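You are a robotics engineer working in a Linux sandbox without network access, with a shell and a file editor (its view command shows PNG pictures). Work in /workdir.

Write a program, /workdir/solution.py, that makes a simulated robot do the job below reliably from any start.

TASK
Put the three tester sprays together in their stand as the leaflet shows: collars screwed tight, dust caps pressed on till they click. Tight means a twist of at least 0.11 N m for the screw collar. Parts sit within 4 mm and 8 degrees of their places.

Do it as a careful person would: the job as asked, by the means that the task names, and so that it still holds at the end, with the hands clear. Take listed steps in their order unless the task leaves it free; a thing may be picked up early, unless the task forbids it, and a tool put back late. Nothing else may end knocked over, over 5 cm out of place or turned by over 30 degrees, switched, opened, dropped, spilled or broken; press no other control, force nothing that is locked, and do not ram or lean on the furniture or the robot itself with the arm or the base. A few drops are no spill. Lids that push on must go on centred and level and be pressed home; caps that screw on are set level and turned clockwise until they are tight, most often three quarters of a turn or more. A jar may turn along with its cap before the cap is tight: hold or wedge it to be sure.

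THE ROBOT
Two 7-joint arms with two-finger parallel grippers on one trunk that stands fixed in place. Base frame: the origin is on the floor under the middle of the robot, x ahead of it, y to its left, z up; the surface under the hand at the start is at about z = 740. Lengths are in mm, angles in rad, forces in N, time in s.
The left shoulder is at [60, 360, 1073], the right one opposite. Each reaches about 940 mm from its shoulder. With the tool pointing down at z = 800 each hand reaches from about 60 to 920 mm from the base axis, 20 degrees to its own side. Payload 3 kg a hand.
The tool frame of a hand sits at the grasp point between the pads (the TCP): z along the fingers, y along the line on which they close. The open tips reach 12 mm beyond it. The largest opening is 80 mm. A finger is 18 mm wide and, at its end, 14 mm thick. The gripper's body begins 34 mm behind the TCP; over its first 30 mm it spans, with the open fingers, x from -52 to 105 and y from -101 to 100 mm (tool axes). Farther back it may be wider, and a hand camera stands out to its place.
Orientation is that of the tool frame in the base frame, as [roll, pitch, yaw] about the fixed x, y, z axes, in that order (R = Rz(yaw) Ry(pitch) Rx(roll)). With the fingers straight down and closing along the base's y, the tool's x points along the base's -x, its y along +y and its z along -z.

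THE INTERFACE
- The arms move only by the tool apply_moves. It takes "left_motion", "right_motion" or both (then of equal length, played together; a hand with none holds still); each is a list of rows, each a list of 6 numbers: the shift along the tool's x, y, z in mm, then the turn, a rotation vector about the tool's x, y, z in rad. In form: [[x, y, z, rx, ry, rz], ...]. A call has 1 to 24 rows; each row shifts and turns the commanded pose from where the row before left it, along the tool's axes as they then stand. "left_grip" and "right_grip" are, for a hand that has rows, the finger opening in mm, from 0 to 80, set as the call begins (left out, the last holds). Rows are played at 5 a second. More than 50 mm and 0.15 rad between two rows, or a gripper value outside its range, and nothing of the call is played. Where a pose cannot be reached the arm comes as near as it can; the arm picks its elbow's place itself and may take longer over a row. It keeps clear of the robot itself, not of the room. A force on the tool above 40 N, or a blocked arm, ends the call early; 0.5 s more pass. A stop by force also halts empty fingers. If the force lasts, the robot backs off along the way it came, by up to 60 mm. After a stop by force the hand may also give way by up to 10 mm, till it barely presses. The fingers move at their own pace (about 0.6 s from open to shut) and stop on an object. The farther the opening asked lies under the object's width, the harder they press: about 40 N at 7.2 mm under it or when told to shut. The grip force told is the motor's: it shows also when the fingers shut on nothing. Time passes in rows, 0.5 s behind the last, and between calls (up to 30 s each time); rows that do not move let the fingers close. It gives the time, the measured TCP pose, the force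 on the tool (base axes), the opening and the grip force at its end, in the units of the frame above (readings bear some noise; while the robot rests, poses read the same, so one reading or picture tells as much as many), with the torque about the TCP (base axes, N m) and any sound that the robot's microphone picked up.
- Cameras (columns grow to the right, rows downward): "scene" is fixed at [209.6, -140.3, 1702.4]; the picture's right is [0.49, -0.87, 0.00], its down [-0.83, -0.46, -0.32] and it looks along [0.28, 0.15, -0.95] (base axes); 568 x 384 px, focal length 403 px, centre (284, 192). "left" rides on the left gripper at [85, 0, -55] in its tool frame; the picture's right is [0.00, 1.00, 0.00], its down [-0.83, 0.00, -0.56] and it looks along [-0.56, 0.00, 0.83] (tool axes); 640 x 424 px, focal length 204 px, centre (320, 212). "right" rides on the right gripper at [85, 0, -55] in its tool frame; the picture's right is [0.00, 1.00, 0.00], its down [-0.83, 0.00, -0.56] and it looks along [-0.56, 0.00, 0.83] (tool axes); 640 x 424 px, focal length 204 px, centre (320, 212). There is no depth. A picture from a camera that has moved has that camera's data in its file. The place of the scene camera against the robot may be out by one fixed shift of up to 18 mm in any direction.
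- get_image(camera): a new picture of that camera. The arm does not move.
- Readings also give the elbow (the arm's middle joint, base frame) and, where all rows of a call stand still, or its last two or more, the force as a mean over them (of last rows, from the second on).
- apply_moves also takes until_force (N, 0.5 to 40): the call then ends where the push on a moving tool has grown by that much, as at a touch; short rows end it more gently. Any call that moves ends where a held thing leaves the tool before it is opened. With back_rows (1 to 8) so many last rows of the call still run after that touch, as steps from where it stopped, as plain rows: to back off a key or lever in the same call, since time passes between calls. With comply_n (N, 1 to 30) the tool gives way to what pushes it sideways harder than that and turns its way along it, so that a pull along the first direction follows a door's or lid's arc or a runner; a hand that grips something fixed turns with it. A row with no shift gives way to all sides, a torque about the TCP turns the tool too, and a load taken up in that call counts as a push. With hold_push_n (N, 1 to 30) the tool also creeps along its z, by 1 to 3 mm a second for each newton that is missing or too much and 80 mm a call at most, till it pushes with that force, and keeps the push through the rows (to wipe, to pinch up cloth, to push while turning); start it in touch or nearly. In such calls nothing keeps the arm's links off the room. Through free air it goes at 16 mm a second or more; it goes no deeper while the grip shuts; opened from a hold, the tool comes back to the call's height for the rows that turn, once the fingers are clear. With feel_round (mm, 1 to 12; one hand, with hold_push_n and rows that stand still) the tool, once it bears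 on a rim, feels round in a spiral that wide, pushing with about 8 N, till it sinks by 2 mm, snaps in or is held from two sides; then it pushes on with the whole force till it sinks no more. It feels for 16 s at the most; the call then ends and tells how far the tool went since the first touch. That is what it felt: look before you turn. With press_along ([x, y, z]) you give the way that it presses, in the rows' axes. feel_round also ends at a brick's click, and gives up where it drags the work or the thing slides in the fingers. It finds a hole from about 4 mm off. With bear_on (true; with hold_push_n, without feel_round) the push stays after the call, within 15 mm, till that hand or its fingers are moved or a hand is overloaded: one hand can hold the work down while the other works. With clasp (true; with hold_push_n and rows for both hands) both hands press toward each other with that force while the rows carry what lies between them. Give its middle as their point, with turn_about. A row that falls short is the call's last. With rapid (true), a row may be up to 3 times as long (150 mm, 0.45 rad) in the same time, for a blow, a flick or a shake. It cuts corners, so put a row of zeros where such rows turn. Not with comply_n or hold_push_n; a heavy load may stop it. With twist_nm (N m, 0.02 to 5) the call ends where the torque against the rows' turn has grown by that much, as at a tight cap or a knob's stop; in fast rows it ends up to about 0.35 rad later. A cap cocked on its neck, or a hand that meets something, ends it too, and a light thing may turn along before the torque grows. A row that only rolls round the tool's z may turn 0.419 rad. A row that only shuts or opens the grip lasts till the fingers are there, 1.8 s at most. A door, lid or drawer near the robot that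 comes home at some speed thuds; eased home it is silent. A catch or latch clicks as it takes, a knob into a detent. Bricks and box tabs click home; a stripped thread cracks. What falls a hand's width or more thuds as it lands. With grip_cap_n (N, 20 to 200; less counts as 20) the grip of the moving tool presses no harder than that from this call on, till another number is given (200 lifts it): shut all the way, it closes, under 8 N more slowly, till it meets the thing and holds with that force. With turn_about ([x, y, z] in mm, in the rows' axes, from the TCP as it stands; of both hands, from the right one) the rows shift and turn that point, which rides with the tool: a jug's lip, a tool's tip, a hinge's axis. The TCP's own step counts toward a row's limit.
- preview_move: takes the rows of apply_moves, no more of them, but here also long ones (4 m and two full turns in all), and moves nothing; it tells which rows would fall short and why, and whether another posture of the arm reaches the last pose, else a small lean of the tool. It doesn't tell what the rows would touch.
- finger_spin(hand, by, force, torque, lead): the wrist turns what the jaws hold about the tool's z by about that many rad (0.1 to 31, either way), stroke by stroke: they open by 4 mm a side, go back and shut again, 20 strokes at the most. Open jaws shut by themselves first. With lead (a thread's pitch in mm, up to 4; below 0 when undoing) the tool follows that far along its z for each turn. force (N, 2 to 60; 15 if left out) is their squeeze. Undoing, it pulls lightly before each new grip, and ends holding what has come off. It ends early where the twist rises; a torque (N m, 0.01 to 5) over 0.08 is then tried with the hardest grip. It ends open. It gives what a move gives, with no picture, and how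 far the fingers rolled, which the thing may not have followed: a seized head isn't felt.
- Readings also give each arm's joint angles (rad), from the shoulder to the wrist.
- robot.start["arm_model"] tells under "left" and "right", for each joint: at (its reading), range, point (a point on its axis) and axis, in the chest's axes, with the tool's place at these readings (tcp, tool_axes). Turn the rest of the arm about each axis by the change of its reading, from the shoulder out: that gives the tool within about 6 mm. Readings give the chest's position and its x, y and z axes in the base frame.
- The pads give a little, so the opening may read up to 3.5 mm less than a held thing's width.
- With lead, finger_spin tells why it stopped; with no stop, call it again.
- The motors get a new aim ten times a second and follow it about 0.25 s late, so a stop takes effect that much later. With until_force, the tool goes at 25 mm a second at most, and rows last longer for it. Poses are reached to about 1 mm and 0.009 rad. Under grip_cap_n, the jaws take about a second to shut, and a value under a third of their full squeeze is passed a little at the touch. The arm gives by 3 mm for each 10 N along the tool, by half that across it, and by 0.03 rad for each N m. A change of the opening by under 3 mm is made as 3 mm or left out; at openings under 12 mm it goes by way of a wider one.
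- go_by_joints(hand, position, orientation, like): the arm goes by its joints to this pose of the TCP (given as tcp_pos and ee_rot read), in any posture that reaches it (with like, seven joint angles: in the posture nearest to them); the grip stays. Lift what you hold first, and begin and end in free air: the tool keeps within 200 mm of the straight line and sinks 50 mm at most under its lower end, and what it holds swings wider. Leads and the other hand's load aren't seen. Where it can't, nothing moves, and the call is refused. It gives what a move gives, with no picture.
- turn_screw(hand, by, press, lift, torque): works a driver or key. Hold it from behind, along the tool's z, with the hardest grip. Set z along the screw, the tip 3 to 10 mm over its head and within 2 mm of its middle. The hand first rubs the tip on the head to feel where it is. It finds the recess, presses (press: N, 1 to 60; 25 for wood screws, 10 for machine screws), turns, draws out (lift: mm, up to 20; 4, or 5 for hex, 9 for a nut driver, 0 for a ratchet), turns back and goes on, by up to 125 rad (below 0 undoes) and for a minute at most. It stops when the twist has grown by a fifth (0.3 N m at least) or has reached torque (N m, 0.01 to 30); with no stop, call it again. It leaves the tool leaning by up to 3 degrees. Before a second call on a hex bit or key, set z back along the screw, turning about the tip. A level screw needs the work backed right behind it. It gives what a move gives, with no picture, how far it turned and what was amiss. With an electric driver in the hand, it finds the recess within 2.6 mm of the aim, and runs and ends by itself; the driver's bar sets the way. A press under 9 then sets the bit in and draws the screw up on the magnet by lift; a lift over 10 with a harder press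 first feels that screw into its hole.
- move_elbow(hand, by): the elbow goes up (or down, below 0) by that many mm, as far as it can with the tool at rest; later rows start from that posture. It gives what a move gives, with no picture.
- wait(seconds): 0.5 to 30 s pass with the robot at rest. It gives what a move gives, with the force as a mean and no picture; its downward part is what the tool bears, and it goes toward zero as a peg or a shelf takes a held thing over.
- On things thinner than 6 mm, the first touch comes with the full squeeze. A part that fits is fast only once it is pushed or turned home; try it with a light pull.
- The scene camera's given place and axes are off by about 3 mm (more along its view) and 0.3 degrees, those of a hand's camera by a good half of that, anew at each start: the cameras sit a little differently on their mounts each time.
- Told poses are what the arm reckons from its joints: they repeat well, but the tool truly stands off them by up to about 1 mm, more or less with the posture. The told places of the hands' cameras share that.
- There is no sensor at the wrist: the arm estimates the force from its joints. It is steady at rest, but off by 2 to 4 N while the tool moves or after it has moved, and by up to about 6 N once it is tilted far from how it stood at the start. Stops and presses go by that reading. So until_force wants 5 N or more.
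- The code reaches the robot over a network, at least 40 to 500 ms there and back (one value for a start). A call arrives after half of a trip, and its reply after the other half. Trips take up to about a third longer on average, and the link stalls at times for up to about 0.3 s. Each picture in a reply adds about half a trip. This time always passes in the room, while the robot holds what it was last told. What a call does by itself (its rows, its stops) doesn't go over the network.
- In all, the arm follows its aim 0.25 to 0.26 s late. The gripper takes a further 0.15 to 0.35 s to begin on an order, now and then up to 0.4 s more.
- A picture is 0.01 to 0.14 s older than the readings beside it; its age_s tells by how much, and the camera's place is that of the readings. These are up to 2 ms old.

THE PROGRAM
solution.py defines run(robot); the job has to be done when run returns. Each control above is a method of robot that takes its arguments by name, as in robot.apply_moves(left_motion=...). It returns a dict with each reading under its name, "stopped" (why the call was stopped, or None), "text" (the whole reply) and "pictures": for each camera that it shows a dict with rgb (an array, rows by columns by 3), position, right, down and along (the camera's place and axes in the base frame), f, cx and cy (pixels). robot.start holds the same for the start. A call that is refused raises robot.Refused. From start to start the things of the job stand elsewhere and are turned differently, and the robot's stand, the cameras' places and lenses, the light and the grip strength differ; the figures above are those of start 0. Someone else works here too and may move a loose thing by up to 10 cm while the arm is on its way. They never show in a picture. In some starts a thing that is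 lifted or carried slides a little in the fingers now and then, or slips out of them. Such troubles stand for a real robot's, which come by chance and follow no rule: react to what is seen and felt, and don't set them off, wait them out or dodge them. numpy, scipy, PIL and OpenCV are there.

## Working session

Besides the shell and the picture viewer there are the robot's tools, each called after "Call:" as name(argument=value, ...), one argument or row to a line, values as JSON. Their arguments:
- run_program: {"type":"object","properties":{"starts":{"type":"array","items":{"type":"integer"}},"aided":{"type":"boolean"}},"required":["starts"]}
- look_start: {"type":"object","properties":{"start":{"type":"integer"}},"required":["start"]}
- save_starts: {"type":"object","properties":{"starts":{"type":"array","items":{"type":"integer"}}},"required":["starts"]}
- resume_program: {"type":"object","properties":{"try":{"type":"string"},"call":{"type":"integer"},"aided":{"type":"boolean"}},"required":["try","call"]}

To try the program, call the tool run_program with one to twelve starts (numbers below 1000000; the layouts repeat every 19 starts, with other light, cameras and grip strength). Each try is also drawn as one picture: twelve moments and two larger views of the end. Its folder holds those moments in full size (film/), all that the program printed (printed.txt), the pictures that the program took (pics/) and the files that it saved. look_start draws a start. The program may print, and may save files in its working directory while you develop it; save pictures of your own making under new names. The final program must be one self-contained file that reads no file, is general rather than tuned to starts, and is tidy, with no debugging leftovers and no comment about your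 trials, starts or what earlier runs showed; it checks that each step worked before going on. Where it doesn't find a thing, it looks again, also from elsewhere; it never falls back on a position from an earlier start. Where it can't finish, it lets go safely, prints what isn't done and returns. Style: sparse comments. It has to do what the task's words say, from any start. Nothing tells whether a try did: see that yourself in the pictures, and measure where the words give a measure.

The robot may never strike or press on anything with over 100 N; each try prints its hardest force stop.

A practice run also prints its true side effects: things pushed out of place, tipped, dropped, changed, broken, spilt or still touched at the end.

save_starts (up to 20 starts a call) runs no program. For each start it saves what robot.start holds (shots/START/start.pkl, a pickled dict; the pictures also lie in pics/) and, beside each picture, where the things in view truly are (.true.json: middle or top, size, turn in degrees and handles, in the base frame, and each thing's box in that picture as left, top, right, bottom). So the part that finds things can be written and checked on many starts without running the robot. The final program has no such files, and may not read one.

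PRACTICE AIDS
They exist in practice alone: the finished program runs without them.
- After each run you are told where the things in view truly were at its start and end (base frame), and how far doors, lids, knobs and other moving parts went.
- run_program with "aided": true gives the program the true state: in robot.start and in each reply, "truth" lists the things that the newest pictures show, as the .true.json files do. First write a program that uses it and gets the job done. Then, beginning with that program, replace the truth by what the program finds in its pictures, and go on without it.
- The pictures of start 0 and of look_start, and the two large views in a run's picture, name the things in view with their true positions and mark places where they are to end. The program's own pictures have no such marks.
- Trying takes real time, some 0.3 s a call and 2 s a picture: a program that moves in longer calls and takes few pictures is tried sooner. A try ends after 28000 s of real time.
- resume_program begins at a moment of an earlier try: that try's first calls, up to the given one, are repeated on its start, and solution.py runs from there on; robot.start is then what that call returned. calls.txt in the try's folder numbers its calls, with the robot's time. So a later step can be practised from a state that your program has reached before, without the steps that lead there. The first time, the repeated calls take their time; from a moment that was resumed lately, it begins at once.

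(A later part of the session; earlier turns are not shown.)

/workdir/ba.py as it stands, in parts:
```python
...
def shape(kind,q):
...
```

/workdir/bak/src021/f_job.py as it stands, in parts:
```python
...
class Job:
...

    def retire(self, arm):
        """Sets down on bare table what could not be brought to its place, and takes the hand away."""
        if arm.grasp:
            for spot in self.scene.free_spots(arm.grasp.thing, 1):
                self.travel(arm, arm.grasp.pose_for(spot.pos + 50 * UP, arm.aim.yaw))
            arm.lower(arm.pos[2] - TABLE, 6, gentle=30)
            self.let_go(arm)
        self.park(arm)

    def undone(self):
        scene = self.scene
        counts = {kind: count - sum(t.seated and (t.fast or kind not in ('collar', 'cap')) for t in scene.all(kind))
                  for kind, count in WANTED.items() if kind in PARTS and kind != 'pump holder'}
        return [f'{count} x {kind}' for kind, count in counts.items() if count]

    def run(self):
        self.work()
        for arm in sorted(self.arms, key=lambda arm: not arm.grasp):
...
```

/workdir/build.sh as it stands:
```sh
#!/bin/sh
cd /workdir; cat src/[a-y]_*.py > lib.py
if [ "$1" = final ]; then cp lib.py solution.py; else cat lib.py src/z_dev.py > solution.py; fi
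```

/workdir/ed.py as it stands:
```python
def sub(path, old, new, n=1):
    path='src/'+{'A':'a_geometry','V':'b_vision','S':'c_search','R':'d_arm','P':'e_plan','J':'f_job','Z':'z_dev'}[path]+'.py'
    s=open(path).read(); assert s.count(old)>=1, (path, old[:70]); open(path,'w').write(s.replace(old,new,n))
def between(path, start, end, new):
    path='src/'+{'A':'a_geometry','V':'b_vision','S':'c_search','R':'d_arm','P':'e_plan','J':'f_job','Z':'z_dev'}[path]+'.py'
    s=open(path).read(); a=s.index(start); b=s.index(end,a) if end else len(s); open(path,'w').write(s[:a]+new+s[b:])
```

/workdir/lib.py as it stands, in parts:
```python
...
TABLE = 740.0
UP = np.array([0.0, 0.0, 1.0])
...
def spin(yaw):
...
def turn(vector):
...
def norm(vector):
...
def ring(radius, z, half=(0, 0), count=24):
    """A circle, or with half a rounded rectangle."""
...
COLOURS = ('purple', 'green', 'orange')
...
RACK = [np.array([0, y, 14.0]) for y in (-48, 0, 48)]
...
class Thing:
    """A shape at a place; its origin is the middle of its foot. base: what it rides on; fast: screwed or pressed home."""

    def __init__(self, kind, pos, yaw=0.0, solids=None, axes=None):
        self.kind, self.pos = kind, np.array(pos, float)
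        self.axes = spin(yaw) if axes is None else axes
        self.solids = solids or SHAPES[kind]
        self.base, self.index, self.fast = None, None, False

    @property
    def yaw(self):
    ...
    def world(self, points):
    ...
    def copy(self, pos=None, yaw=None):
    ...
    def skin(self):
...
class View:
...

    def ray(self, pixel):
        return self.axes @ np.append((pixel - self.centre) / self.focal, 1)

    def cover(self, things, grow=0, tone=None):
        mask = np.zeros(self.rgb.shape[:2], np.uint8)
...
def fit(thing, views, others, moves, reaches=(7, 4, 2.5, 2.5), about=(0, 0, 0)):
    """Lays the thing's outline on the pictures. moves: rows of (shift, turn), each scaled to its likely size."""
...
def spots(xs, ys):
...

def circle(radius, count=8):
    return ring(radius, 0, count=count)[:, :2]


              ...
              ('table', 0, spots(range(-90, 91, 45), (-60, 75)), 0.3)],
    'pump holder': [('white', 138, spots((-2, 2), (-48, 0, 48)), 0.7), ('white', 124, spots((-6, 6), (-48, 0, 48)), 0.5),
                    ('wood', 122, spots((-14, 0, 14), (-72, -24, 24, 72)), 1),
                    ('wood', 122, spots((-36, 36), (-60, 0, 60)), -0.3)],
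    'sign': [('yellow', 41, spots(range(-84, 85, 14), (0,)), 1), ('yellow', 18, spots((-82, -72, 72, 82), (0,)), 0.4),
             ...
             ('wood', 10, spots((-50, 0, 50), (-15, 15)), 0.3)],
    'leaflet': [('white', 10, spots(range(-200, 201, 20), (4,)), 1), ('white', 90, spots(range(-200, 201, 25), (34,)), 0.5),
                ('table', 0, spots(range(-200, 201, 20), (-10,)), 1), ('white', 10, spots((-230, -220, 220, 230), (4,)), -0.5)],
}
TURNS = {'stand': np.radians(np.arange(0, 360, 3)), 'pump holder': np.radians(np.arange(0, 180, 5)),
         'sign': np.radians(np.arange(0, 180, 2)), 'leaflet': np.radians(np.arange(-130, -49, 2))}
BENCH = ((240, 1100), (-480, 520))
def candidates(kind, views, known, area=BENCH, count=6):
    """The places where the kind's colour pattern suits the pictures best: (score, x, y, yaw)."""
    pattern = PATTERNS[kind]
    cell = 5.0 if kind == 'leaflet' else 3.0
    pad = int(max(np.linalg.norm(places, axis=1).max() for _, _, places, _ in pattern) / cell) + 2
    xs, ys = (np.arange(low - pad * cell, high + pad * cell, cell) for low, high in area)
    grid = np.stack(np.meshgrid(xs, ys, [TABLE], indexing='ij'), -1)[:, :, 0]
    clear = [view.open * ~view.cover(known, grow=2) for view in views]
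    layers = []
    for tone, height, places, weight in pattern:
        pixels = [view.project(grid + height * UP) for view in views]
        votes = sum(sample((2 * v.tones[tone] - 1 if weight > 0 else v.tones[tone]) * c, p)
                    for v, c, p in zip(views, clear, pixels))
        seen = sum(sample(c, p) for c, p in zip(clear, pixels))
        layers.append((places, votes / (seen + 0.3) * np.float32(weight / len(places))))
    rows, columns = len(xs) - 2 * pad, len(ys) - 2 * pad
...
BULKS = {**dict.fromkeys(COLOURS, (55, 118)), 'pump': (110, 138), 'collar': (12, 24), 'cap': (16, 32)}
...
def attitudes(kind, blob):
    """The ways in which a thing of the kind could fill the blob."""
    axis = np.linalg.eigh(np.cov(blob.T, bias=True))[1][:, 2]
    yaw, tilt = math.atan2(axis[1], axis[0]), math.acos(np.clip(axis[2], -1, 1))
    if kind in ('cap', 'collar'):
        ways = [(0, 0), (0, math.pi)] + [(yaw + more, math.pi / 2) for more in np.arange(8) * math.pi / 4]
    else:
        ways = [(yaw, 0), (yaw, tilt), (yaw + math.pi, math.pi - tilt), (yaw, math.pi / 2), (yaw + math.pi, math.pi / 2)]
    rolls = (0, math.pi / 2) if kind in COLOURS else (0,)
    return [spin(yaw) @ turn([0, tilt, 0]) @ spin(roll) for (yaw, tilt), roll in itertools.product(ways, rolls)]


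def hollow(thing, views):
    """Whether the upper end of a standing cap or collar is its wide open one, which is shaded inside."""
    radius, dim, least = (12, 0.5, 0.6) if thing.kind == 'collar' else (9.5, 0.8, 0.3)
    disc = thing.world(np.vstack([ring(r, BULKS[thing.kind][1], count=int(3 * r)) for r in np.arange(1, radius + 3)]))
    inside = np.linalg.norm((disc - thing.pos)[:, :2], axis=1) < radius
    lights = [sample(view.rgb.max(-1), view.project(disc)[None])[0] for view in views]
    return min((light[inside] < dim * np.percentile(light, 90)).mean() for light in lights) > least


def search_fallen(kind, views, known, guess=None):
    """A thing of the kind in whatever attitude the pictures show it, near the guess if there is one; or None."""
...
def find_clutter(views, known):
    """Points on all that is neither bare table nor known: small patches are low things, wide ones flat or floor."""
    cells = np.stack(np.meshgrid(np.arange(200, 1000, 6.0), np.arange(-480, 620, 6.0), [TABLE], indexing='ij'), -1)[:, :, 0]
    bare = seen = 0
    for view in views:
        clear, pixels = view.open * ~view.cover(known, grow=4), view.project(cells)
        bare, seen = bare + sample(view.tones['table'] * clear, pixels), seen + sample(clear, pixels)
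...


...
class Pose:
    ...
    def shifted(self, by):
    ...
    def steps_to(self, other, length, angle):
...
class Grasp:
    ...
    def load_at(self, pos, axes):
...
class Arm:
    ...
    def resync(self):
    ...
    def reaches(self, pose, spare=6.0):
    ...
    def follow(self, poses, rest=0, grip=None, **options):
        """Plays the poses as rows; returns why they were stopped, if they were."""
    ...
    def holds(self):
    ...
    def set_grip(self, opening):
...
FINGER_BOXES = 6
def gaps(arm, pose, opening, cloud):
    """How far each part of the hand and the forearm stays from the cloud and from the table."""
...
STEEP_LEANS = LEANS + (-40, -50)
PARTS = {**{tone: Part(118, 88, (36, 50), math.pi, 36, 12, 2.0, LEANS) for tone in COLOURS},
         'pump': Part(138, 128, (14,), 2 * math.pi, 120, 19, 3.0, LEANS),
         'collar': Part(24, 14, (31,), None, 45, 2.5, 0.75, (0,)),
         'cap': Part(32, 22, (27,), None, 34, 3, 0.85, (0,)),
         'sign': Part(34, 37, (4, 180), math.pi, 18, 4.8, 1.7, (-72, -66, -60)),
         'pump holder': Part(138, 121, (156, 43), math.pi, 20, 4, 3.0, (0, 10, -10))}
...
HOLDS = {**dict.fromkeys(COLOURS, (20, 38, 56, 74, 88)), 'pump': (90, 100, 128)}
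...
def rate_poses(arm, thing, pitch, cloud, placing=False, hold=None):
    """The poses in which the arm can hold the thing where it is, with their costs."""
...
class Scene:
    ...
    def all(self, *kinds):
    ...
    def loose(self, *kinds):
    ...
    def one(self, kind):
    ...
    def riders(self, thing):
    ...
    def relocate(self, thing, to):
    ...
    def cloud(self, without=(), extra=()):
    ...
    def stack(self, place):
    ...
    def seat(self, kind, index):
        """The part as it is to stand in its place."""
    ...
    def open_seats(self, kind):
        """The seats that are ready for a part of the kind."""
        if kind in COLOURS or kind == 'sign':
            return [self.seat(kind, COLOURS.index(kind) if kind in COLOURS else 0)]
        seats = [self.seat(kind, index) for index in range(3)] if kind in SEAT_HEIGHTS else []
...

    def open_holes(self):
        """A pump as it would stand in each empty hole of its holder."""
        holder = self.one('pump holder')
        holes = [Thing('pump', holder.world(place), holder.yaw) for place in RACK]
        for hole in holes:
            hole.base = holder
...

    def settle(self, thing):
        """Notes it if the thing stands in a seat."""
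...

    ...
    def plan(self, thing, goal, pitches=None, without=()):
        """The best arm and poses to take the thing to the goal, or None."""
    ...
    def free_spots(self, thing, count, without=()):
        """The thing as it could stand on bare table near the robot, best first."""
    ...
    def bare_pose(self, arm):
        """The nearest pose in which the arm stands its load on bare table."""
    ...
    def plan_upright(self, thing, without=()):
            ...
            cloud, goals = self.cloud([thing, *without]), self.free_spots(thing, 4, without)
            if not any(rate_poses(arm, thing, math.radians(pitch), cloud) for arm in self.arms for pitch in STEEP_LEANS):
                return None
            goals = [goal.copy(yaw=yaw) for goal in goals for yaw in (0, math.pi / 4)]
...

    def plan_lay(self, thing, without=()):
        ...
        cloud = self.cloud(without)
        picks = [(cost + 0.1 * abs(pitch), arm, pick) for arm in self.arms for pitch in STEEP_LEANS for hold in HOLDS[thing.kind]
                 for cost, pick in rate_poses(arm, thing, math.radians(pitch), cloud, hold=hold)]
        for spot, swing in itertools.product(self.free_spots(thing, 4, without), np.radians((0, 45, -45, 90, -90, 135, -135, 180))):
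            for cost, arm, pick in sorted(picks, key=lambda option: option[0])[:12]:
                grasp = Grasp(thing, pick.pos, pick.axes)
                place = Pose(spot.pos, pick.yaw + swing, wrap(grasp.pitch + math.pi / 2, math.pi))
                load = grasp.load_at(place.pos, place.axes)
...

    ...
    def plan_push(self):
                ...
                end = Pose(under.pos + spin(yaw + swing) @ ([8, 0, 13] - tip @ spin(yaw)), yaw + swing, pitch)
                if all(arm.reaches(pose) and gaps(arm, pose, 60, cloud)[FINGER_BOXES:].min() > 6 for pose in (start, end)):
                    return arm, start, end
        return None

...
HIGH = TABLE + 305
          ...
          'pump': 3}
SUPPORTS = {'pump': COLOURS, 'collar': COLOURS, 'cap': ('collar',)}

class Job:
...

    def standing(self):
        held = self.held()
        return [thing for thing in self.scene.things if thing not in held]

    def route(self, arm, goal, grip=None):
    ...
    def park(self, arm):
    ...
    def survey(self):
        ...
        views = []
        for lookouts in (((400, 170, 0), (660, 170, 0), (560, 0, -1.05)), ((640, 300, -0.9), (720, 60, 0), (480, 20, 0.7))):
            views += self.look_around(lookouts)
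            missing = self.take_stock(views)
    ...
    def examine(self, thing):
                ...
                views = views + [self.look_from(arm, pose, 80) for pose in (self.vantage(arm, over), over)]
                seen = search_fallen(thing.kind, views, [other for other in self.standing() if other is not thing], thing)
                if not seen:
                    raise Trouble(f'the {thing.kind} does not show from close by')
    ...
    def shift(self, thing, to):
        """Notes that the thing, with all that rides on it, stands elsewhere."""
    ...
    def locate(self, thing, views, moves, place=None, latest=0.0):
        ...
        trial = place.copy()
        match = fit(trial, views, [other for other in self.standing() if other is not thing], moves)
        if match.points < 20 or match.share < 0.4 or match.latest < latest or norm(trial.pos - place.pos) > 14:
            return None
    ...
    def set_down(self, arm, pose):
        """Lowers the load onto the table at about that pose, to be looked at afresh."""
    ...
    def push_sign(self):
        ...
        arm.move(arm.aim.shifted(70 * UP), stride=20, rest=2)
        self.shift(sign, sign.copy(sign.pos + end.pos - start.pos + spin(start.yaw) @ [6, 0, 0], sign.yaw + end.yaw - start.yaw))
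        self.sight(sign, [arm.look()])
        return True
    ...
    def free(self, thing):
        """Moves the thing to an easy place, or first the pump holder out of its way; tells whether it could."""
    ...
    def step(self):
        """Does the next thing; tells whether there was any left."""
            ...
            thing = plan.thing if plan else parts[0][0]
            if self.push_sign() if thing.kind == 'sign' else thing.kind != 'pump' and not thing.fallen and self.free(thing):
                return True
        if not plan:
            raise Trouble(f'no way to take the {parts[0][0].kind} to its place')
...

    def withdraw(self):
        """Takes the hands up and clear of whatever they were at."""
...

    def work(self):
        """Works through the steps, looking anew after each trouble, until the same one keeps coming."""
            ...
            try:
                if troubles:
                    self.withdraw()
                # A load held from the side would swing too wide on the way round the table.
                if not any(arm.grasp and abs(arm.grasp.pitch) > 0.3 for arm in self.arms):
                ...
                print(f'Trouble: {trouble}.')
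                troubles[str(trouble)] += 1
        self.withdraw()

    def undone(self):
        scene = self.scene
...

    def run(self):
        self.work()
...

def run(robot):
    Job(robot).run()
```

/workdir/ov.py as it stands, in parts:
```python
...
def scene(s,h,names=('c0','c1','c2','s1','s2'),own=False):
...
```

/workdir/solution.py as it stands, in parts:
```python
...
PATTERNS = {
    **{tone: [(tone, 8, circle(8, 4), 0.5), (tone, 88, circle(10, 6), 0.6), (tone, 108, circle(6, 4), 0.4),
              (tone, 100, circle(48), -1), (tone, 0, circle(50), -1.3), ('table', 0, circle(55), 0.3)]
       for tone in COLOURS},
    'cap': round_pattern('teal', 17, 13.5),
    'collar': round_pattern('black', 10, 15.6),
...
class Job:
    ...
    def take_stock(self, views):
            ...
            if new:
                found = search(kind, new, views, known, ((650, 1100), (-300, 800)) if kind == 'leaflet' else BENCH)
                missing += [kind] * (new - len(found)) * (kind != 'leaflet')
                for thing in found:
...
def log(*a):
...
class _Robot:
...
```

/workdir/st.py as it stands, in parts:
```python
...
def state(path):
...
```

```bash
cd /workdir && PYTHONPATH=. python3 - <<'E'
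from ed import *
sub('V','''    def ray(self, pixel):
        return self.axes @ np.append((pixel - self.centre) / self.focal, 1)

''','')
sub('A','''    """A shape at a place; its origin is the middle of its foot. base: what it rides on; fast: screwed or pressed home."""''',
'''    """A shape at a place, by the middle of its foot. base: what it rides on; fast: screwed or pressed home."""''')
sub('S','''    'pump holder': [('white', 138, spots((-2, 2), (-48, 0, 48)), 0.7), ('white', 124, spots((-6, 6), (-48, 0, 48)), 0.5),
''','''    'pump holder': [('white', 138, spots((-2, 2), (-48, 0, 48)), 0.7),
                    ('white', 124, spots((-6, 6), (-48, 0, 48)), 0.5),
''')
sub('S','''    'leaflet': [('white', 10, spots(range(-200, 201, 20), (4,)), 1), ('white', 90, spots(range(-200, 201, 25), (34,)), 0.5),
                ('table', 0, spots(range(-200, 201, 20), (-10,)), 1), ('white', 10, spots((-230, -220, 220, 230), (4,)), -0.5)],
''','''    'leaflet': [('white', 10, spots(range(-200, 201, 20), (4,)), 1),
                ('white', 90, spots(range(-200, 201, 25), (34,)), 0.5),
                ('table', 0, spots(range(-200, 201, 20), (-10,)), 1),
                ('white', 10, spots((-230, -220, 220, 230), (4,)), -0.5)],
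''')
sub('S','''    return [spin(yaw) @ turn([0, tilt, 0]) @ spin(roll) for (yaw, tilt), roll in itertools.product(ways, rolls)]''',
'''    return [spin(yaw) @ turn([0, tilt, 0]) @ spin(roll) for yaw, tilt in ways for roll in rolls]''')
sub('S','''    disc = thing.world(np.vstack([ring(r, BULKS[thing.kind][1], count=int(3 * r)) for r in np.arange(1, radius + 3)]))''',
'''    top = BULKS[thing.kind][1]
    disc = thing.world(np.vstack([ring(r, top, count=int(3 * r)) for r in np.arange(1, radius + 3)]))''')
sub('S','''    cells = np.stack(np.meshgrid(np.arange(200, 1000, 6.0), np.arange(-480, 620, 6.0), [TABLE], indexing='ij'), -1)[:, :, 0]
''','''    cells = table_grid(np.arange(200, 1000, 6.0), np.arange(-480, 620, 6.0))
''')
sub('S','''    grid = np.stack(np.meshgrid(xs, ys, [TABLE], indexing='ij'), -1)[:, :, 0]
''','''    grid = table_grid(xs, ys)
''')
sub('S','''def circle(radius, count=8):''','''def table_grid(xs, ys):
    return np.stack(np.meshgrid(xs, ys, [TABLE], indexing='ij'), -1)[:, :, 0]


def circle(radius, count=8):''')
sub('P','''        if kind in COLOURS or kind == 'sign':
            return [self.seat(kind, COLOURS''','''        if not self.all('stand'):
            return []
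        if kind in COLOURS or kind == 'sign':
            return [self.seat(kind, COLOURS''')
between('P','''        holder = self.one('pump holder')
        holes = [''','''    def settle(''','''        holes = []
        for holder, place in itertools.product(self.all('pump holder'), RACK):
            hole = Thing('pump', holder.world(place), holder.yaw)
            hole.base = holder
            if all(norm(hole.pos - pump.pos) > 9 for pump in self.riders(holder)):
                holes.append(hole)
        return holes

''')
sub('P','''            if not any(rate_poses(arm, thing, math.radians(pitch), cloud) for arm in self.arms for pitch in STEEP_LEANS):
''','''            if not any(rate_poses(arm, thing, pitch, cloud) for arm in self.arms for pitch in np.radians(STEEP_LEANS)):
''')
sub('P','''        picks = [(cost + 0.1 * abs(pitch), arm, pick) for arm in self.arms for pitch in STEEP_LEANS for hold in HOLDS[thing.kind]
                 for cost, pick in rate_poses(arm, thing, math.radians(pitch), cloud, hold=hold)]
        for spot, swing in itertools.product(self.free_spots(thing, 4, without), np.radians((0, 45, -45, 90, -90, 135, -135, 180))):
''','''        picks = [(cost + 0.1 * abs(pitch), arm, pick)
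                 for arm, pitch, hold in itertools.product(self.arms, STEEP_LEANS, HOLDS[thing.kind])
                 for cost, pick in rate_poses(arm, thing, math.radians(pitch), cloud, hold=hold)]
        swings = np.radians((0, 45, -45, 90, -90, 135, -135, 180))
        for spot, swing in itertools.product(self.free_spots(thing, 4, without), swings):
''')
sub('P','''                if all(arm.reaches(pose) and gaps(arm, pose, 60, cloud)[FINGER_BOXES:].min() > 6 for pose in (start, end)):
''','''                if all(arm.reaches(pose) and gaps(arm, pose, 60, cloud)[FINGER_BOXES:].min() > 6
                       for pose in (start, end)):
''')
sub('J','''        for lookouts in (((400, 170, 0), (660, 170, 0), (560, 0, -1.05)), ((640, 300, -0.9), (720, 60, 0), (480, 20, 0.7))):
''','''        for lookouts in LOOKOUTS:
''')
sub('J','''SUPPORTS = {''','''# Two rounds of places to look from, for the left hand: x, y, yaw.
LOOKOUTS = (((400, 170, 0), (660, 170, 0), (560, 0, -1.05)), ((640, 300, -0.9), (720, 60, 0), (480, 20, 0.7)))
SUPPORTS = {''')
sub('J','''                seen = search_fallen(thing.kind, views, [other for other in self.standing() if other is not thing], thing)
''','''                seen = search_fallen(thing.kind, views, self.standing(but=thing), thing)
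''')
sub('J','''        match = fit(trial, views, [other for other in self.standing() if other is not thing], moves)
''','''        match = fit(trial, views, self.standing(but=thing), moves)
''')
sub('J','''    def standing(self):
        held = self.held()
        return [thing for thing in self.scene.things if thing not in held]
''','''    def standing(self, but=None):
        held = self.held()
        return [thing for thing in self.scene.things if thing not in held and thing is not but]
''')
sub('J','''        self.shift(sign, sign.copy(sign.pos + end.pos - start.pos + spin(start.yaw) @ [6, 0, 0], sign.yaw + end.yaw - start.yaw))
''','''        pushed = end.pos - start.pos + spin(start.yaw) @ [6, 0, 0]
        self.shift(sign, sign.copy(sign.pos + pushed, sign.yaw + end.yaw - start.yaw))
''')
sub('J','''            if self.push_sign() if thing.kind == 'sign' else thing.kind != 'pump' and not thing.fallen and self.free(thing):
                return True
''','''            if thing.kind == 'sign' and self.push_sign():
                return True
            if thing.kind not in ('sign', 'pump') and not thing.fallen and self.free(thing):
                return True
''')
between('J','''                troubles[str(trouble)] += 1
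''','''    def undone(''','''                troubles[str(trouble)] += 1

''')
between('J','''    def run(self):''','''def run(robot):''','''    def retire(self, arm):
        if arm.grasp:
            self.set_down(arm, self.scene.bare_pose(arm))
        self.park(arm)

    def run(self):
        self.work()
        for arm in sorted(self.arms, key=lambda arm: arm.parked):
            for last_step in (self.withdraw, self.retire):
                try:
                    last_step(arm)
                except Trouble as trouble:
                    print(f'Trouble: {trouble}.')
        print('Not done: ' + ', '.join(self.undone()) if self.undone() else 'All parts are in place.')


''')
between('J','''    def withdraw(self):''','''    def work(self):''','''    def withdraw(self, arm):
        """Takes the hand up and clear of whatever it was at."""
        if arm.parked:
            return
        arm.resync()
        arm.follow([])
        grasp = arm.grasp
        if grasp and not arm.holds():
            self.astray[grasp.thing] = []
            if arm.opening > 8:
                # The fingers have caught it by its neck.
                part, load = PARTS[grasp.thing.kind], grasp.load_at(arm.pos, arm.axes)
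                grasp.foot -= (part.height - part.grasp) * load.axes[:, 2] @ arm.axes
                self.set_down(arm, self.scene.bare_pose(arm))
            arm.grasp = None
        if not arm.grasp:
            arm.set_grip(arm.opening + 12)
        arm.follow(arm.aim.steps_to(arm.aim.shifted(np.clip(HIGH - arm.pos[2], 0, 170) * UP), 20, 1), rest=2)
        arm.resync()

''')
sub('J','''                if troubles:
                    self.withdraw()
''','''                for arm in self.arms if troubles else ():
                    self.withdraw(arm)
''')
E
./build.sh; awk 'length>120{print FILENAME": "FNR}' lib.py; sed -n '/def work/,$p' src/f_job.py
```

```text
lib.py: 558
    def work(self):
        """Works through the steps, looking anew after each trouble, until the same one keeps coming."""
        steps, troubles = iter(range(90)), collections.Counter()
        while max(troubles.values(), default=0) < REPEATS and sum(troubles.values()) < 5 * REPEATS:
            try:
                for arm in self.arms if troubles else ():
                    self.withdraw(arm)
                # A load held from the side would swing too wide on the way round the table.
                if not any(arm.grasp and abs(arm.grasp.pitch) > 0.3 for arm in self.arms):
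                    self.survey()
                for _ in steps:
                    if not self.step():
                        break
                return
            except Trouble as trouble:
                print(f'Trouble: {trouble}.')
                troubles[str(trouble)] += 1

    def undone(self):
        scene = self.scene
        counts = {kind: count - sum(t.seated and (t.fast or kind not in ('collar', 'cap')) for t in scene.all(kind))
                  for kind, count in WANTED.items() if kind in PARTS and kind != 'pump holder'}
        return [f'{count} x {kind}' for kind, count in counts.items() if count] + \
            ['the pump holder back in its place'] * ('pump holder' in scene.homes)

    def retire(self, arm):
        if arm.grasp:
            self.set_down(arm, self.scene.bare_pose(arm))
        self.park(arm)

    def run(self):
        self.work()
        for arm in sorted(self.arms, key=lambda arm: arm.parked):
            for last_step in (self.withdraw, self.retire):
                try:
                    last_step(arm)
                except Trouble as trouble:
                    print(f'Trouble: {trouble}.')
        print('Not done: ' + ', '.join(self.undone()) if self.undone() else 'All parts are in place.')


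def run(robot):
    Job(robot).run()
```

```bash
cd /workdir && PYTHONPATH=. python3 - <<'E'
from ed import *
sub('J','''                for arm in self.arms if troubles else ():
                    self.withdraw(arm)
''','''                if troubles:
                    for arm in self.arms:
                        self.withdraw(arm)
''')
E
sed -n 558p lib.py; cat > exp_fake.py <<'E'
class _Done(Exception): pass
def run(robot):
    global search
    robot=_Robot(robot); job=_S['job']=Job(robot); sc=job.scene
    rng=np.random.default_rng(int(abs(robot.start['left_tcp_pos'][0]*1000+robot.start['pictures']['left']['rgb'].sum())))
    miss=set(rng.choice(['stand','pump holder','sign','cap','green','collar'],3,replace=False)); log('MISS',miss); real=search
    def s(kind,*a,**k):
        r=real(kind,*a,**k)
        if kind in miss: miss.discard(kind); return r[1:]
        return r
    search=s; pick=job.pick; step=job.step; n=[0]
    def p(plan):
        pick(plan)
        if plan.goal.seated:
            n[0]+=1
            if n[0] in (1,4):
                st=sc.one('stand'); a=rng.random()*6.28; d=rng.uniform(40,95)*np.array([math.cos(a),math.sin(a),0])
                sc.relocate(st,st.copy(st.pos+d,st.yaw+rng.uniform(-.4,.4))); log('FAKE',d)
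    def t():
        if len(sc.loose('pump'))==1: raise _Done
        return step()
    job.pick=p; job.step=t
    try: job.run()
    except _Done: print('DONE')
    except Exception: log(_tb.format_exc()); print(_tb.format_exc().splitlines()[-1][:200])
    log('END real %.0f'%(_time.time()-_S['t0']))
E
./build.sh; cat exp_fake.py >> solution.py
```

```text
        ways = [(yaw, 0), (yaw, tilt), (yaw + math.pi, math.pi - tilt), (yaw, math.pi / 2), (yaw + math.pi, math.pi / 2)]
```

Call:
run_program(
  starts=[13,16,17,18],
  aided=true,
)

```text
start 13: the program ran to its end; ended at 286 s after 146 calls; force stops 0; side effects: none; picture: runs/029_start13/film.png
truly, at the start (base frame, mm): tester stand middle [620.0, -102.0, 758.0], turned -96.0 degrees; purple spray bottle middle [456.0, -78.0, 799.0], turned -83.0 degrees; mist pump middle [568.0, 137.0, 823.0], turned -90.0 degrees; green spray bottle middle [400.0, -232.0, 799.0], turned -89.0 degrees; mist pump middle [616.0, 137.0, 823.0], turned -90.0 degrees; orange spray bottle middle [699.0, -281.0, 799.0], turned 75.0 degrees; mist pump middle [664.0, 138.0, 823.0], turned -90.0 degrees; tester sign middle [519.0, -90.0, 767.0], turned -93.0 degrees; screw collar middle [559.0, 58.0, 752.0], turned 161.0 degrees; dust cap middle [465.0, -266.0, 756.0], turned -32.0 degrees; screw collar middle [382.0, -134.0, 752.0], turned 132.0 degrees; dust cap middle [448.0, 149.0, 756.0], turned 86.0 degrees; screw collar middle [481.0, 89.0, 752.0], turned 120.0 degrees; dust cap middle [599.0, -318.0, 756.0], turned -124.0 degrees; pump holder middle [616.0, 137.0, 801.0], turned -90.0 degrees; cistern blocks carton middle [599.0, 215.0, 749.0], turned -90.0 degrees
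truly, at the end (base frame, mm): tester stand middle [620.0, -102.0, 758.0], turned -96.0 degrees; purple spray bottle middle [640.0, -26.0, 809.0], turned -96.0 degrees; mist pump middle [641.0, -26.0, 829.0], turned -98.0 degrees; green spray bottle middle [633.0, -103.0, 809.0], turned -96.0 degrees; mist pump middle [632.0, -102.0, 829.0], turned -96.0 degrees; orange spray bottle middle [623.0, -181.0, 809.0], turned 84.0 degrees; mist pump middle [664.0, 138.0, 823.0], turned -90.0 degrees; tester sign middle [519.0, -90.0, 767.0], turned -93.0 degrees; screw collar middle [559.0, 58.0, 752.0], turned 161.0 degrees; dust cap middle [465.0, -266.0, 756.0], turned -32.0 degrees; screw collar middle [382.0, -134.0, 752.0], turned 132.0 degrees; dust cap middle [448.0, 149.0, 756.0], turned 86.0 degrees; screw collar middle [481.0, 89.0, 752.0], turned 120.0 degrees; dust cap middle [599.0, -318.0, 756.0], turned -124.0 degrees; sign holder middle [519.0, -90.0, 749.0], turned -3.0 degrees; tester spray leaflet middle [889.0, -109.0, 873.0], turned -99.0 degrees
truly, parts that move: green mailer left front ear turns from 90 (shut) to 0 (open) degrees: -0 at the start, -0 to -0 on the way, -0 at the end; green mailer front wall turns from 90 (shut) to 0 (open) degrees: 0 at the start, 0 to 0 on the way, 0 at the end
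Trouble: the stand is not where it was.
Trouble: the stand is not where it was.
DONE

start 16: the program ran to its end; ended at 21 s after 14 calls; force stops 0; side effects: none; picture: runs/029_start16/film.png
truly, at the start (base frame, mm): tester stand middle [699.0, 102.0, 758.0], turned -87.0 degrees; purple spray bottle middle [536.0, -99.0, 799.0], turned 85.0 degrees; mist pump middle [646.0, 319.0, 823.0], turned -86.0 degrees; green spray bottle middle [725.0, -114.0, 799.0], turned -76.0 degrees; mist pump middle [694.0, 322.0, 823.0], turned -86.0 degrees; orange spray bottle middle [648.0, -106.0, 799.0], turned 169.0 degrees; mist pump middle [742.0, 326.0, 823.0], turned -86.0 degrees; tester sign middle [577.0, 129.0, 767.0], turned -64.0 degrees; screw collar middle [565.0, 284.0, 752.0], turned 48.0 degrees; dust cap middle [793.0, -106.0, 756.0], turned -26.0 degrees; screw collar middle [819.0, 42.0, 752.0], turned 30.0 degrees; dust cap middle [483.0, -122.0, 756.0], turned -22.0 degrees; screw collar middle [802.0, 187.0, 752.0], turned -113.0 degrees; dust cap middle [499.0, 133.0, 756.0], turned -162.0 degrees; laundry bar carton middle [559.0, 415.0, 749.0], turned -90.0 degrees; pump holder middle [694.0, 322.0, 801.0], turned -86.0 degrees
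truly, at the end (base frame, mm): tester stand middle [699.0, 102.0, 758.0], turned -87.0 degrees; purple spray bottle middle [536.0, -99.0, 799.0], turned 85.0 degrees; mist pump middle [646.0, 319.0, 823.0], turned -86.0 degrees; green spray bottle middle [725.0, -114.0, 799.0], turned -76.0 degrees; mist pump middle [694.0, 322.0, 823.0], turned -86.0 degrees; orange spray bottle middle [648.0, -106.0, 799.0], turned 169.0 degrees; mist pump middle [742.0, 326.0, 823.0], turned -86.0 degrees; tester sign middle [577.0, 129.0, 767.0], turned -64.0 degrees; screw collar middle [565.0, 284.0, 752.0], turned 48.0 degrees; dust cap middle [793.0, -106.0, 756.0], turned -26.0 degrees; screw collar middle [819.0, 42.0, 752.0], turned 30.0 degrees; dust cap middle [483.0, -122.0, 756.0], turned -22.0 degrees; screw collar middle [802.0, 187.0, 752.0], turned -113.0 degrees; dust cap middle [499.0, 133.0, 756.0], turned -162.0 degrees; sign holder middle [577.0, 129.0, 749.0], turned 26.0 degrees; pump holder middle [694.0, 322.0, 801.0], turned -86.0 degrees
truly, parts that move: green mailer right front ear turns from 90 (shut) to 0 (open) degrees: -0 at the start, -0 to -0 on the way, -0 at the end; green mailer front wall turns from 90 (shut) to 0 (open) degrees: 0 at the start, 0 to 0 on the way, 0 at the end
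KeyError: 'pump'

start 17: the program ran to its end; ended at 22 s after 14 calls; force stops 0; side effects: none; picture: runs/029_start17/film.png
truly, at the start (base frame, mm): tester stand middle [725.0, 23.0, 758.0], turned -89.0 degrees; purple spray bottle middle [649.0, -252.0, 799.0], turned 168.0 degrees; mist pump middle [671.0, 192.0, 823.0], turned -90.0 degrees; green spray bottle middle [670.0, -157.0, 799.0], turned -20.0 degrees; mist pump middle [719.0, 192.0, 823.0], turned -90.0 degrees; orange spray bottle middle [514.0, -49.0, 799.0], turned 1.0 degrees; mist pump middle [767.0, 192.0, 823.0], turned -90.0 degrees; tester sign middle [612.0, -5.0, 767.0], turned -99.0 degrees; screw collar middle [572.0, 151.0, 752.0], turned 51.0 degrees; dust cap middle [840.0, 183.0, 756.0], turned 170.0 degrees; screw collar middle [592.0, 239.0, 752.0], turned -147.0 degrees; dust cap middle [541.0, -128.0, 756.0], turned -104.0 degrees; screw collar middle [840.0, 8.0, 752.0], turned -133.0 degrees; dust cap middle [516.0, -187.0, 756.0], turned -172.0 degrees; laundry bar carton middle [559.0, 315.0, 749.0], turned -90.0 degrees; green mailer right inner wall middle [609.0, 414.0, 741.0], turned to 0.0 degrees (shut 90.0, open 0.0)
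truly, at the end (base frame, mm): tester stand middle [725.0, 23.0, 758.0], turned -89.0 degrees; purple spray bottle middle [649.0, -252.0, 799.0], turned 168.0 degrees; mist pump middle [671.0, 192.0, 823.0], turned -90.0 degrees; green spray bottle middle [670.0, -157.0, 799.0], turned -20.0 degrees; mist pump middle [719.0, 192.0, 823.0], turned -90.0 degrees; orange spray bottle middle [514.0, -49.0, 799.0], turned 1.0 degrees; mist pump middle [767.0, 192.0, 823.0], turned -90.0 degrees; tester sign middle [612.0, -5.0, 767.0], turned -99.0 degrees; screw collar middle [572.0, 151.0, 752.0], turned 51.0 degrees; dust cap middle [840.0, 183.0, 756.0], turned 170.0 degrees; screw collar middle [592.0, 239.0, 752.0], turned -147.0 degrees; dust cap middle [541.0, -128.0, 756.0], turned -104.0 degrees; screw collar middle [840.0, 8.0, 752.0], turned -133.0 degrees; dust cap middle [516.0, -187.0, 756.0], turned -172.0 degrees; sign holder middle [612.0, -5.0, 749.0], turned -9.0 degrees; pump holder middle [719.0, 192.0, 801.0], turned -90.0 degrees
truly, parts that move: green mailer right inner wall turns from 90 (shut) to 0 (open) degrees: 0 at the start, 0 to 0 on the way, 0 at the end; green mailer front wall turns from 90 (shut) to 0 (open) degrees: 0 at the start, 0 to 0 on the way, 0 at the end; green mailer right front ear turns from 90 (shut) to 0 (open) degrees: -0 at the start, -0 to -0 on the way, -0 at the end
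KeyError: 'pump'

start 18: the program ran to its end; ended at 26 s after 14 calls; force stops 0; side effects: none; picture: runs/029_start18/film.png
truly, at the start (base frame, mm): tester stand middle [628.0, -12.0, 758.0], turned -87.0 degrees; purple spray bottle middle [496.0, -229.0, 799.0], turned -103.0 degrees; mist pump middle [564.0, 183.0, 823.0], turned -92.0 degrees; green spray bottle middle [681.0, -197.0, 799.0], turned -93.0 degrees; mist pump middle [612.0, 181.0, 823.0], turned -92.0 degrees; orange spray bottle middle [429.0, -160.0, 799.0], turned -81.0 degrees; mist pump middle [660.0, 179.0, 823.0], turned -92.0 degrees; tester sign middle [520.0, 33.0, 767.0], turned -89.0 degrees; screw collar middle [475.0, 224.0, 752.0], turned -106.0 degrees; dust cap middle [420.0, 204.0, 756.0], turned -123.0 degrees; screw collar middle [459.0, -77.0, 752.0], turned -153.0 degrees; dust cap middle [461.0, 100.0, 756.0], turned -113.0 degrees; screw collar middle [419.0, 6.0, 752.0], turned -66.0 degrees; dust cap middle [396.0, 87.0, 756.0], turned 117.0 degrees; pump holder middle [612.0, 181.0, 801.0], turned -92.0 degrees; cistern blocks carton middle [599.0, 315.0, 749.0], turned -90.0 degrees
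truly, at the end (base frame, mm): tester stand middle [628.0, -12.0, 758.0], turned -87.0 degrees; purple spray bottle middle [496.0, -229.0, 799.0], turned -103.0 degrees; mist pump middle [564.0, 183.0, 823.0], turned -92.0 degrees; green spray bottle middle [681.0, -197.0, 799.0], turned -93.0 degrees; mist pump middle [612.0, 181.0, 823.0], turned -92.0 degrees; orange spray bottle middle [429.0, -160.0, 799.0], turned -81.0 degrees; mist pump middle [660.0, 179.0, 823.0], turned -92.0 degrees; tester sign middle [520.0, 33.0, 767.0], turned -89.0 degrees; screw collar middle [459.0, -77.0, 752.0], turned -153.0 degrees; dust cap middle [461.0, 100.0, 756.0], turned -113.0 degrees; screw collar middle [419.0, 6.0, 752.0], turned -66.0 degrees; dust cap middle [396.0, 87.0, 756.0], turned 117.0 degrees; sign holder middle [520.0, 33.0, 749.0], turned 1.0 degrees; pump holder middle [612.0, 181.0, 801.0], turned -92.0 degrees; tester spray leaflet middle [834.0, -46.0, 873.0], turned -92.0 degrees; cistern blocks carton middle [599.0, 315.0, 749.0], turned -90.0 degrees
truly, parts that move: green mailer front wall turns from 90 (shut) to 0 (open) degrees: 0 at the start, 0 to 0 on the way, 0 at the end; green mailer right front ear turns from 90 (shut) to 0 (open) degrees: -0 at the start, -0 to -0 on the way, -0 at the end
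KeyError: 'pump'
```

```bash
cd /workdir && PYTHONPATH=. python3 - <<'E'
from ed import *
sub('J','''            if new:
                found = search(''','''            if new and kind in PATTERNS:
                found = search(''')
sub('S','''        ways = [(yaw, 0), (yaw, tilt), (yaw + math.pi, math.pi - tilt), (yaw, math.pi / 2), (yaw + math.pi, math.pi / 2)]
''','''        back = yaw + math.pi
        ways = [(yaw, 0), (yaw, tilt), (back, math.pi - tilt), (yaw, math.pi / 2), (back, math.pi / 2)]
''')
E
./build.sh; cat exp_fake.py >> solution.py; grep -h MISS runs/029*/log.txt | cut -c1-120
```

```text
#0 0s MISS {np.str_('collar'), np.str_('sign'), np.str_('stand')}
#0 0s MISS {np.str_('green'), np.str_('sign'), np.str_('pump holder')}
#0 0s MISS {np.str_('pump holder'), np.str_('stand'), np.str_('cap')}
#0 0s MISS {np.str_('sign'), np.str_('pump holder'), np.str_('stand')}
```

Call:
run_program(
  starts=[16,17,18],
  aided=true,
)

```text
start 16: the program ran to its end; ended at 340 s after 178 calls; force stops 0; side effects: none; picture: runs/030_start16/film.png
truly, at the start (base frame, mm): tester stand middle [699.0, 102.0, 758.0], turned -87.0 degrees; purple spray bottle middle [536.0, -99.0, 799.0], turned 85.0 degrees; mist pump middle [646.0, 319.0, 823.0], turned -86.0 degrees; green spray bottle middle [725.0, -114.0, 799.0], turned -76.0 degrees; mist pump middle [694.0, 322.0, 823.0], turned -86.0 degrees; orange spray bottle middle [648.0, -106.0, 799.0], turned 169.0 degrees; mist pump middle [742.0, 326.0, 823.0], turned -86.0 degrees; tester sign middle [577.0, 129.0, 767.0], turned -64.0 degrees; screw collar middle [565.0, 284.0, 752.0], turned 48.0 degrees; dust cap middle [793.0, -106.0, 756.0], turned -26.0 degrees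; screw collar middle [819.0, 42.0, 752.0], turned 30.0 degrees; dust cap middle [483.0, -122.0, 756.0], turned -22.0 degrees; screw collar middle [802.0, 187.0, 752.0], turned -113.0 degrees; dust cap middle [499.0, 133.0, 756.0], turned -162.0 degrees; laundry bar carton middle [559.0, 415.0, 749.0], turned -90.0 degrees; pump holder middle [694.0, 322.0, 801.0], turned -86.0 degrees
truly, at the end (base frame, mm): tester stand middle [699.0, 102.0, 758.0], turned -87.0 degrees; purple spray bottle middle [708.0, 180.0, 809.0], turned 93.0 degrees; mist pump middle [708.0, 181.0, 829.0], turned -87.0 degrees; green spray bottle middle [711.0, 103.0, 809.0], turned -87.0 degrees; mist pump middle [711.0, 102.0, 829.0], turned -87.0 degrees; orange spray bottle middle [716.0, 24.0, 809.0], turned -87.0 degrees; mist pump middle [742.0, 326.0, 823.0], turned -86.0 degrees; tester sign middle [577.0, 129.0, 767.0], turned -64.0 degrees; dust cap middle [793.0, -106.0, 756.0], turned -26.0 degrees; screw collar middle [585.0, 15.0, 752.0], turned -71.0 degrees; dust cap middle [483.0, -122.0, 756.0], turned -22.0 degrees; sign holder middle [577.0, 129.0, 749.0], turned 26.0 degrees; pump holder middle [694.0, 322.0, 801.0], turned -86.0 degrees; tester spray leaflet middle [963.0, 131.0, 873.0], turned -93.0 degrees; cistern blocks carton middle [699.0, 415.0, 749.0], turned -90.0 degrees; laundry bar carton middle [559.0, 415.0, 749.0], turned -90.0 degrees
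truly, parts that move: green mailer right front ear turns from 90 (shut) to 0 (open) degrees: -0 at the start, -0 to -0 on the way, -0 at the end; green mailer front wall turns from 90 (shut) to 0 (open) degrees: 0 at the start, 0 to 0 on the way, 0 at the end; green mailer right inner wall turns from 90 (shut) to 0 (open) degrees: 0 at the start, 0 to 0 on the way, 0 at the end; green mailer right outer wall turns from 90 (shut) to 0 (open) degrees: -0 at the start, -0 to -0 on the way, -0 at the end
Trouble: there is no room to set the green down.
Trouble: the stand is not where it was.
DONE

start 17: the program ran to its end; ended at 423 s after 230 calls; force stops 0; side effects: none; picture: runs/030_start17/film.png
truly, at the start (base frame, mm): tester stand middle [725.0, 23.0, 758.0], turned -89.0 degrees; purple spray bottle middle [649.0, -252.0, 799.0], turned 168.0 degrees; mist pump middle [671.0, 192.0, 823.0], turned -90.0 degrees; green spray bottle middle [670.0, -157.0, 799.0], turned -20.0 degrees; mist pump middle [719.0, 192.0, 823.0], turned -90.0 degrees; orange spray bottle middle [514.0, -49.0, 799.0], turned 1.0 degrees; mist pump middle [767.0, 192.0, 823.0], turned -90.0 degrees; tester sign middle [612.0, -5.0, 767.0], turned -99.0 degrees; screw collar middle [572.0, 151.0, 752.0], turned 51.0 degrees; dust cap middle [840.0, 183.0, 756.0], turned 170.0 degrees; screw collar middle [592.0, 239.0, 752.0], turned -147.0 degrees; dust cap middle [541.0, -128.0, 756.0], turned -104.0 degrees; screw collar middle [840.0, 8.0, 752.0], turned -133.0 degrees; dust cap middle [516.0, -187.0, 756.0], turned -172.0 degrees; laundry bar carton middle [559.0, 315.0, 749.0], turned -90.0 degrees; green mailer right inner wall middle [609.0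, 414.0, 741.0], turned to 0.0 degrees (shut 90.0, open 0.0)
truly, at the end (base frame, mm): tester stand middle [725.0, 23.0, 758.0], turned -89.0 degrees; purple spray bottle middle [737.0, 101.0, 809.0], turned -89.0 degrees; mist pump middle [736.0, 101.0, 829.0], turned -89.0 degrees; green spray bottle middle [738.0, 23.0, 809.0], turned -90.0 degrees; mist pump middle [738.0, 23.0, 829.0], turned -89.0 degrees; orange spray bottle middle [739.0, -54.0, 809.0], turned 91.0 degrees; mist pump middle [768.0, 193.0, 823.0], turned -90.0 degrees; tester sign middle [612.0, -5.0, 767.0], turned -99.0 degrees; screw collar middle [572.0, 151.0, 752.0], turned 51.0 degrees; dust cap middle [512.0, 210.0, 756.0], turned 160.0 degrees; screw collar middle [592.0, 239.0, 752.0], turned -147.0 degrees; dust cap middle [541.0, -128.0, 756.0], turned -104.0 degrees; dust cap middle [516.0, -187.0, 756.0], turned -172.0 degrees; pump holder middle [720.0, 193.0, 801.0], turned -90.0 degrees; sign holder middle [612.0, -5.0, 749.0], turned -9.0 degrees; tester spray leaflet middle [992.0, 48.0, 873.0], turned -94.0 degrees
truly, parts that move: green mailer right inner wall turns from 90 (shut) to 0 (open) degrees: 0 at the start, 0 to 0 on the way, 0 at the end; green mailer front wall turns from 90 (shut) to 0 (open) degrees: 0 at the start, 0 to 0 on the way, 0 at the end; green mailer right front ear turns from 90 (shut) to 0 (open) degrees: -0 at the start, -0 to -0 on the way, -0 at the end; green mailer left front ear turns from 90 (shut) to 0 (open) degrees: -0 at the start, -0 to -0 on the way, -0 at the end
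Trouble: there is no room to set the green down.
Trouble: the stand is not where it was.
DONE

start 18: the program ran to its end; ended at 298 s after 127 calls; force stops 0; side effects: none; picture: runs/030_start18/film.png
truly, at the start (base frame, mm): tester stand middle [628.0, -12.0, 758.0], turned -87.0 degrees; purple spray bottle middle [496.0, -229.0, 799.0], turned -103.0 degrees; mist pump middle [564.0, 183.0, 823.0], turned -92.0 degrees; green spray bottle middle [681.0, -197.0, 799.0], turned -93.0 degrees; mist pump middle [612.0, 181.0, 823.0], turned -92.0 degrees; orange spray bottle middle [429.0, -160.0, 799.0], turned -81.0 degrees; mist pump middle [660.0, 179.0, 823.0], turned -92.0 degrees; tester sign middle [520.0, 33.0, 767.0], turned -89.0 degrees; screw collar middle [475.0, 224.0, 752.0], turned -106.0 degrees; dust cap middle [420.0, 204.0, 756.0], turned -123.0 degrees; screw collar middle [459.0, -77.0, 752.0], turned -153.0 degrees; dust cap middle [461.0, 100.0, 756.0], turned -113.0 degrees; screw collar middle [419.0, 6.0, 752.0], turned -66.0 degrees; dust cap middle [396.0, 87.0, 756.0], turned 117.0 degrees; pump holder middle [612.0, 181.0, 801.0], turned -92.0 degrees; cistern blocks carton middle [599.0, 315.0, 749.0], turned -90.0 degrees
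truly, at the end (base frame, mm): tester stand middle [628.0, -12.0, 758.0], turned -87.0 degrees; purple spray bottle middle [637.0, 67.0, 809.0], turned -88.0 degrees; mist pump middle [564.0, 183.0, 823.0], turned -92.0 degrees; green spray bottle middle [693.0, -206.0, 765.0], turned 13.0 degrees; mist pump middle [612.0, 181.0, 823.0], turned -92.0 degrees; orange spray bottle middle [644.0, -89.0, 809.0], turned -86.0 degrees; mist pump middle [660.0, 179.0, 823.0], turned -92.0 degrees; tester sign middle [520.0, 33.0, 767.0], turned -89.0 degrees; screw collar middle [475.0, 224.0, 752.0], turned -106.0 degrees; dust cap middle [420.0, 204.0, 756.0], turned -123.0 degrees; screw collar middle [459.0, -77.0, 752.0], turned -153.0 degrees; dust cap middle [461.0, 100.0, 756.0], turned -113.0 degrees; screw collar middle [419.0, 6.0, 752.0], turned -66.0 degrees; dust cap middle [396.0, 87.0, 756.0], turned 117.0 degrees; green mailer front wall middle [425.0, 595.0, 741.0], turned to 0.0 degrees (shut 90.0, open 0.0); green mailer right front ear middle [426.0, 492.0, 741.0], turned to -0.0 degrees (shut 90.0, open 0.0)
truly, parts that move: green mailer front wall turns from 90 (shut) to 0 (open) degrees: 0 at the start, 0 to 0 on the way, 0 at the end; green mailer right front ear turns from 90 (shut) to 0 (open) degrees: -0 at the start, -0 to -0 on the way, -0 at the end
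Trouble: the right arm was stopped: stopped in row 6 (right hand): the held thing left the tool; the commanded pose is now the measured one.
Trouble: no way to take the green to its place.
Trouble: no way to take the green to its place.
Trouble: no way to take the green to its place.
Not done: 1 x green, 1 x sign, 3 x cap, 3 x collar, 3 x pump
```

```bash
cd /workdir && grep -E "^#[0-9]+ [0-9]+s (PICK|DROP|TROUBLE in (pick|place)|SET_DOWN|EXAMINE|END|  FALLEN)" runs/030_start18/log.txt | sed 's/stopped: .*/../; s/ real.*//' | cut -c1-135; ls runs/030_start18 | grep state | tr '\n' ' '; cat > top.py <<'E'
from st import *
def top(sc,hi=(),s=0.8):
    im=np.full((int(760*s),int(1000*s),3),255,np.uint8); cl=sc.cloud(hi); cl=cl[cl[:,2].argsort()]
    px=lambda P:(np.c_[(500-P[:,1])*s,(1050-P[:,0])*s]).astype(int).clip(0,[im.shape[1]-1,im.shape[0]-1])
    for (u,v),z in zip(px(cl),cl[:,2]): im[v:v+3,u:u+3]=int(max(0,220-(z-740)*1.5))
    for t in hi:
        for u,v in px(t.skin()): im[v:v+2,u:u+2]=(0,0,255)
    return im
if __name__=='__main__':
    sc=state(sys.argv[1]).scene; cv2.imwrite('v/a.png',top(sc,[t for t in sc.things if t.fallen]))
E
python3 top.py $(ls runs/030_start18/state*s.json | sed -n 3p)
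```

```text
#27 57s PICK green right cost 1 at [ 680. -198.  740.] yaw 1 pitch 0 to [640. -11. 750.] seat
#36 90s TROUBLE in place the right arm was ..
#52 117s   FALLEN green 6 [682.4 -148.1 762.2] tilt 88 TRUE[-2.0 -0.3 0.9] dyaw 11.7 tilt 90
#52 117s EXAMINE green
#57 150s   FALLEN green 8 [679.8 -148.8 766.0] tilt 91 TRUE[0.2 0.3 -0.3] dyaw -8.3 tilt 90
#57 150s PICK purple right cost 2 at [ 496. -229.  740.] yaw 82 pitch 0 to [637.  66. 750.] seat
#74 198s PICK orange right cost 1 at [ 429. -160.  740.] yaw 10 pitch 0 to [642. -90. 750.] seat
#127 298s END
state027s.json state036w.json state039w.json state052s.json state057s.json state074s.json state091s.json state091w.json state094w.json state107s.json state107w.json state123s.json state123w.json state127w.json 
```

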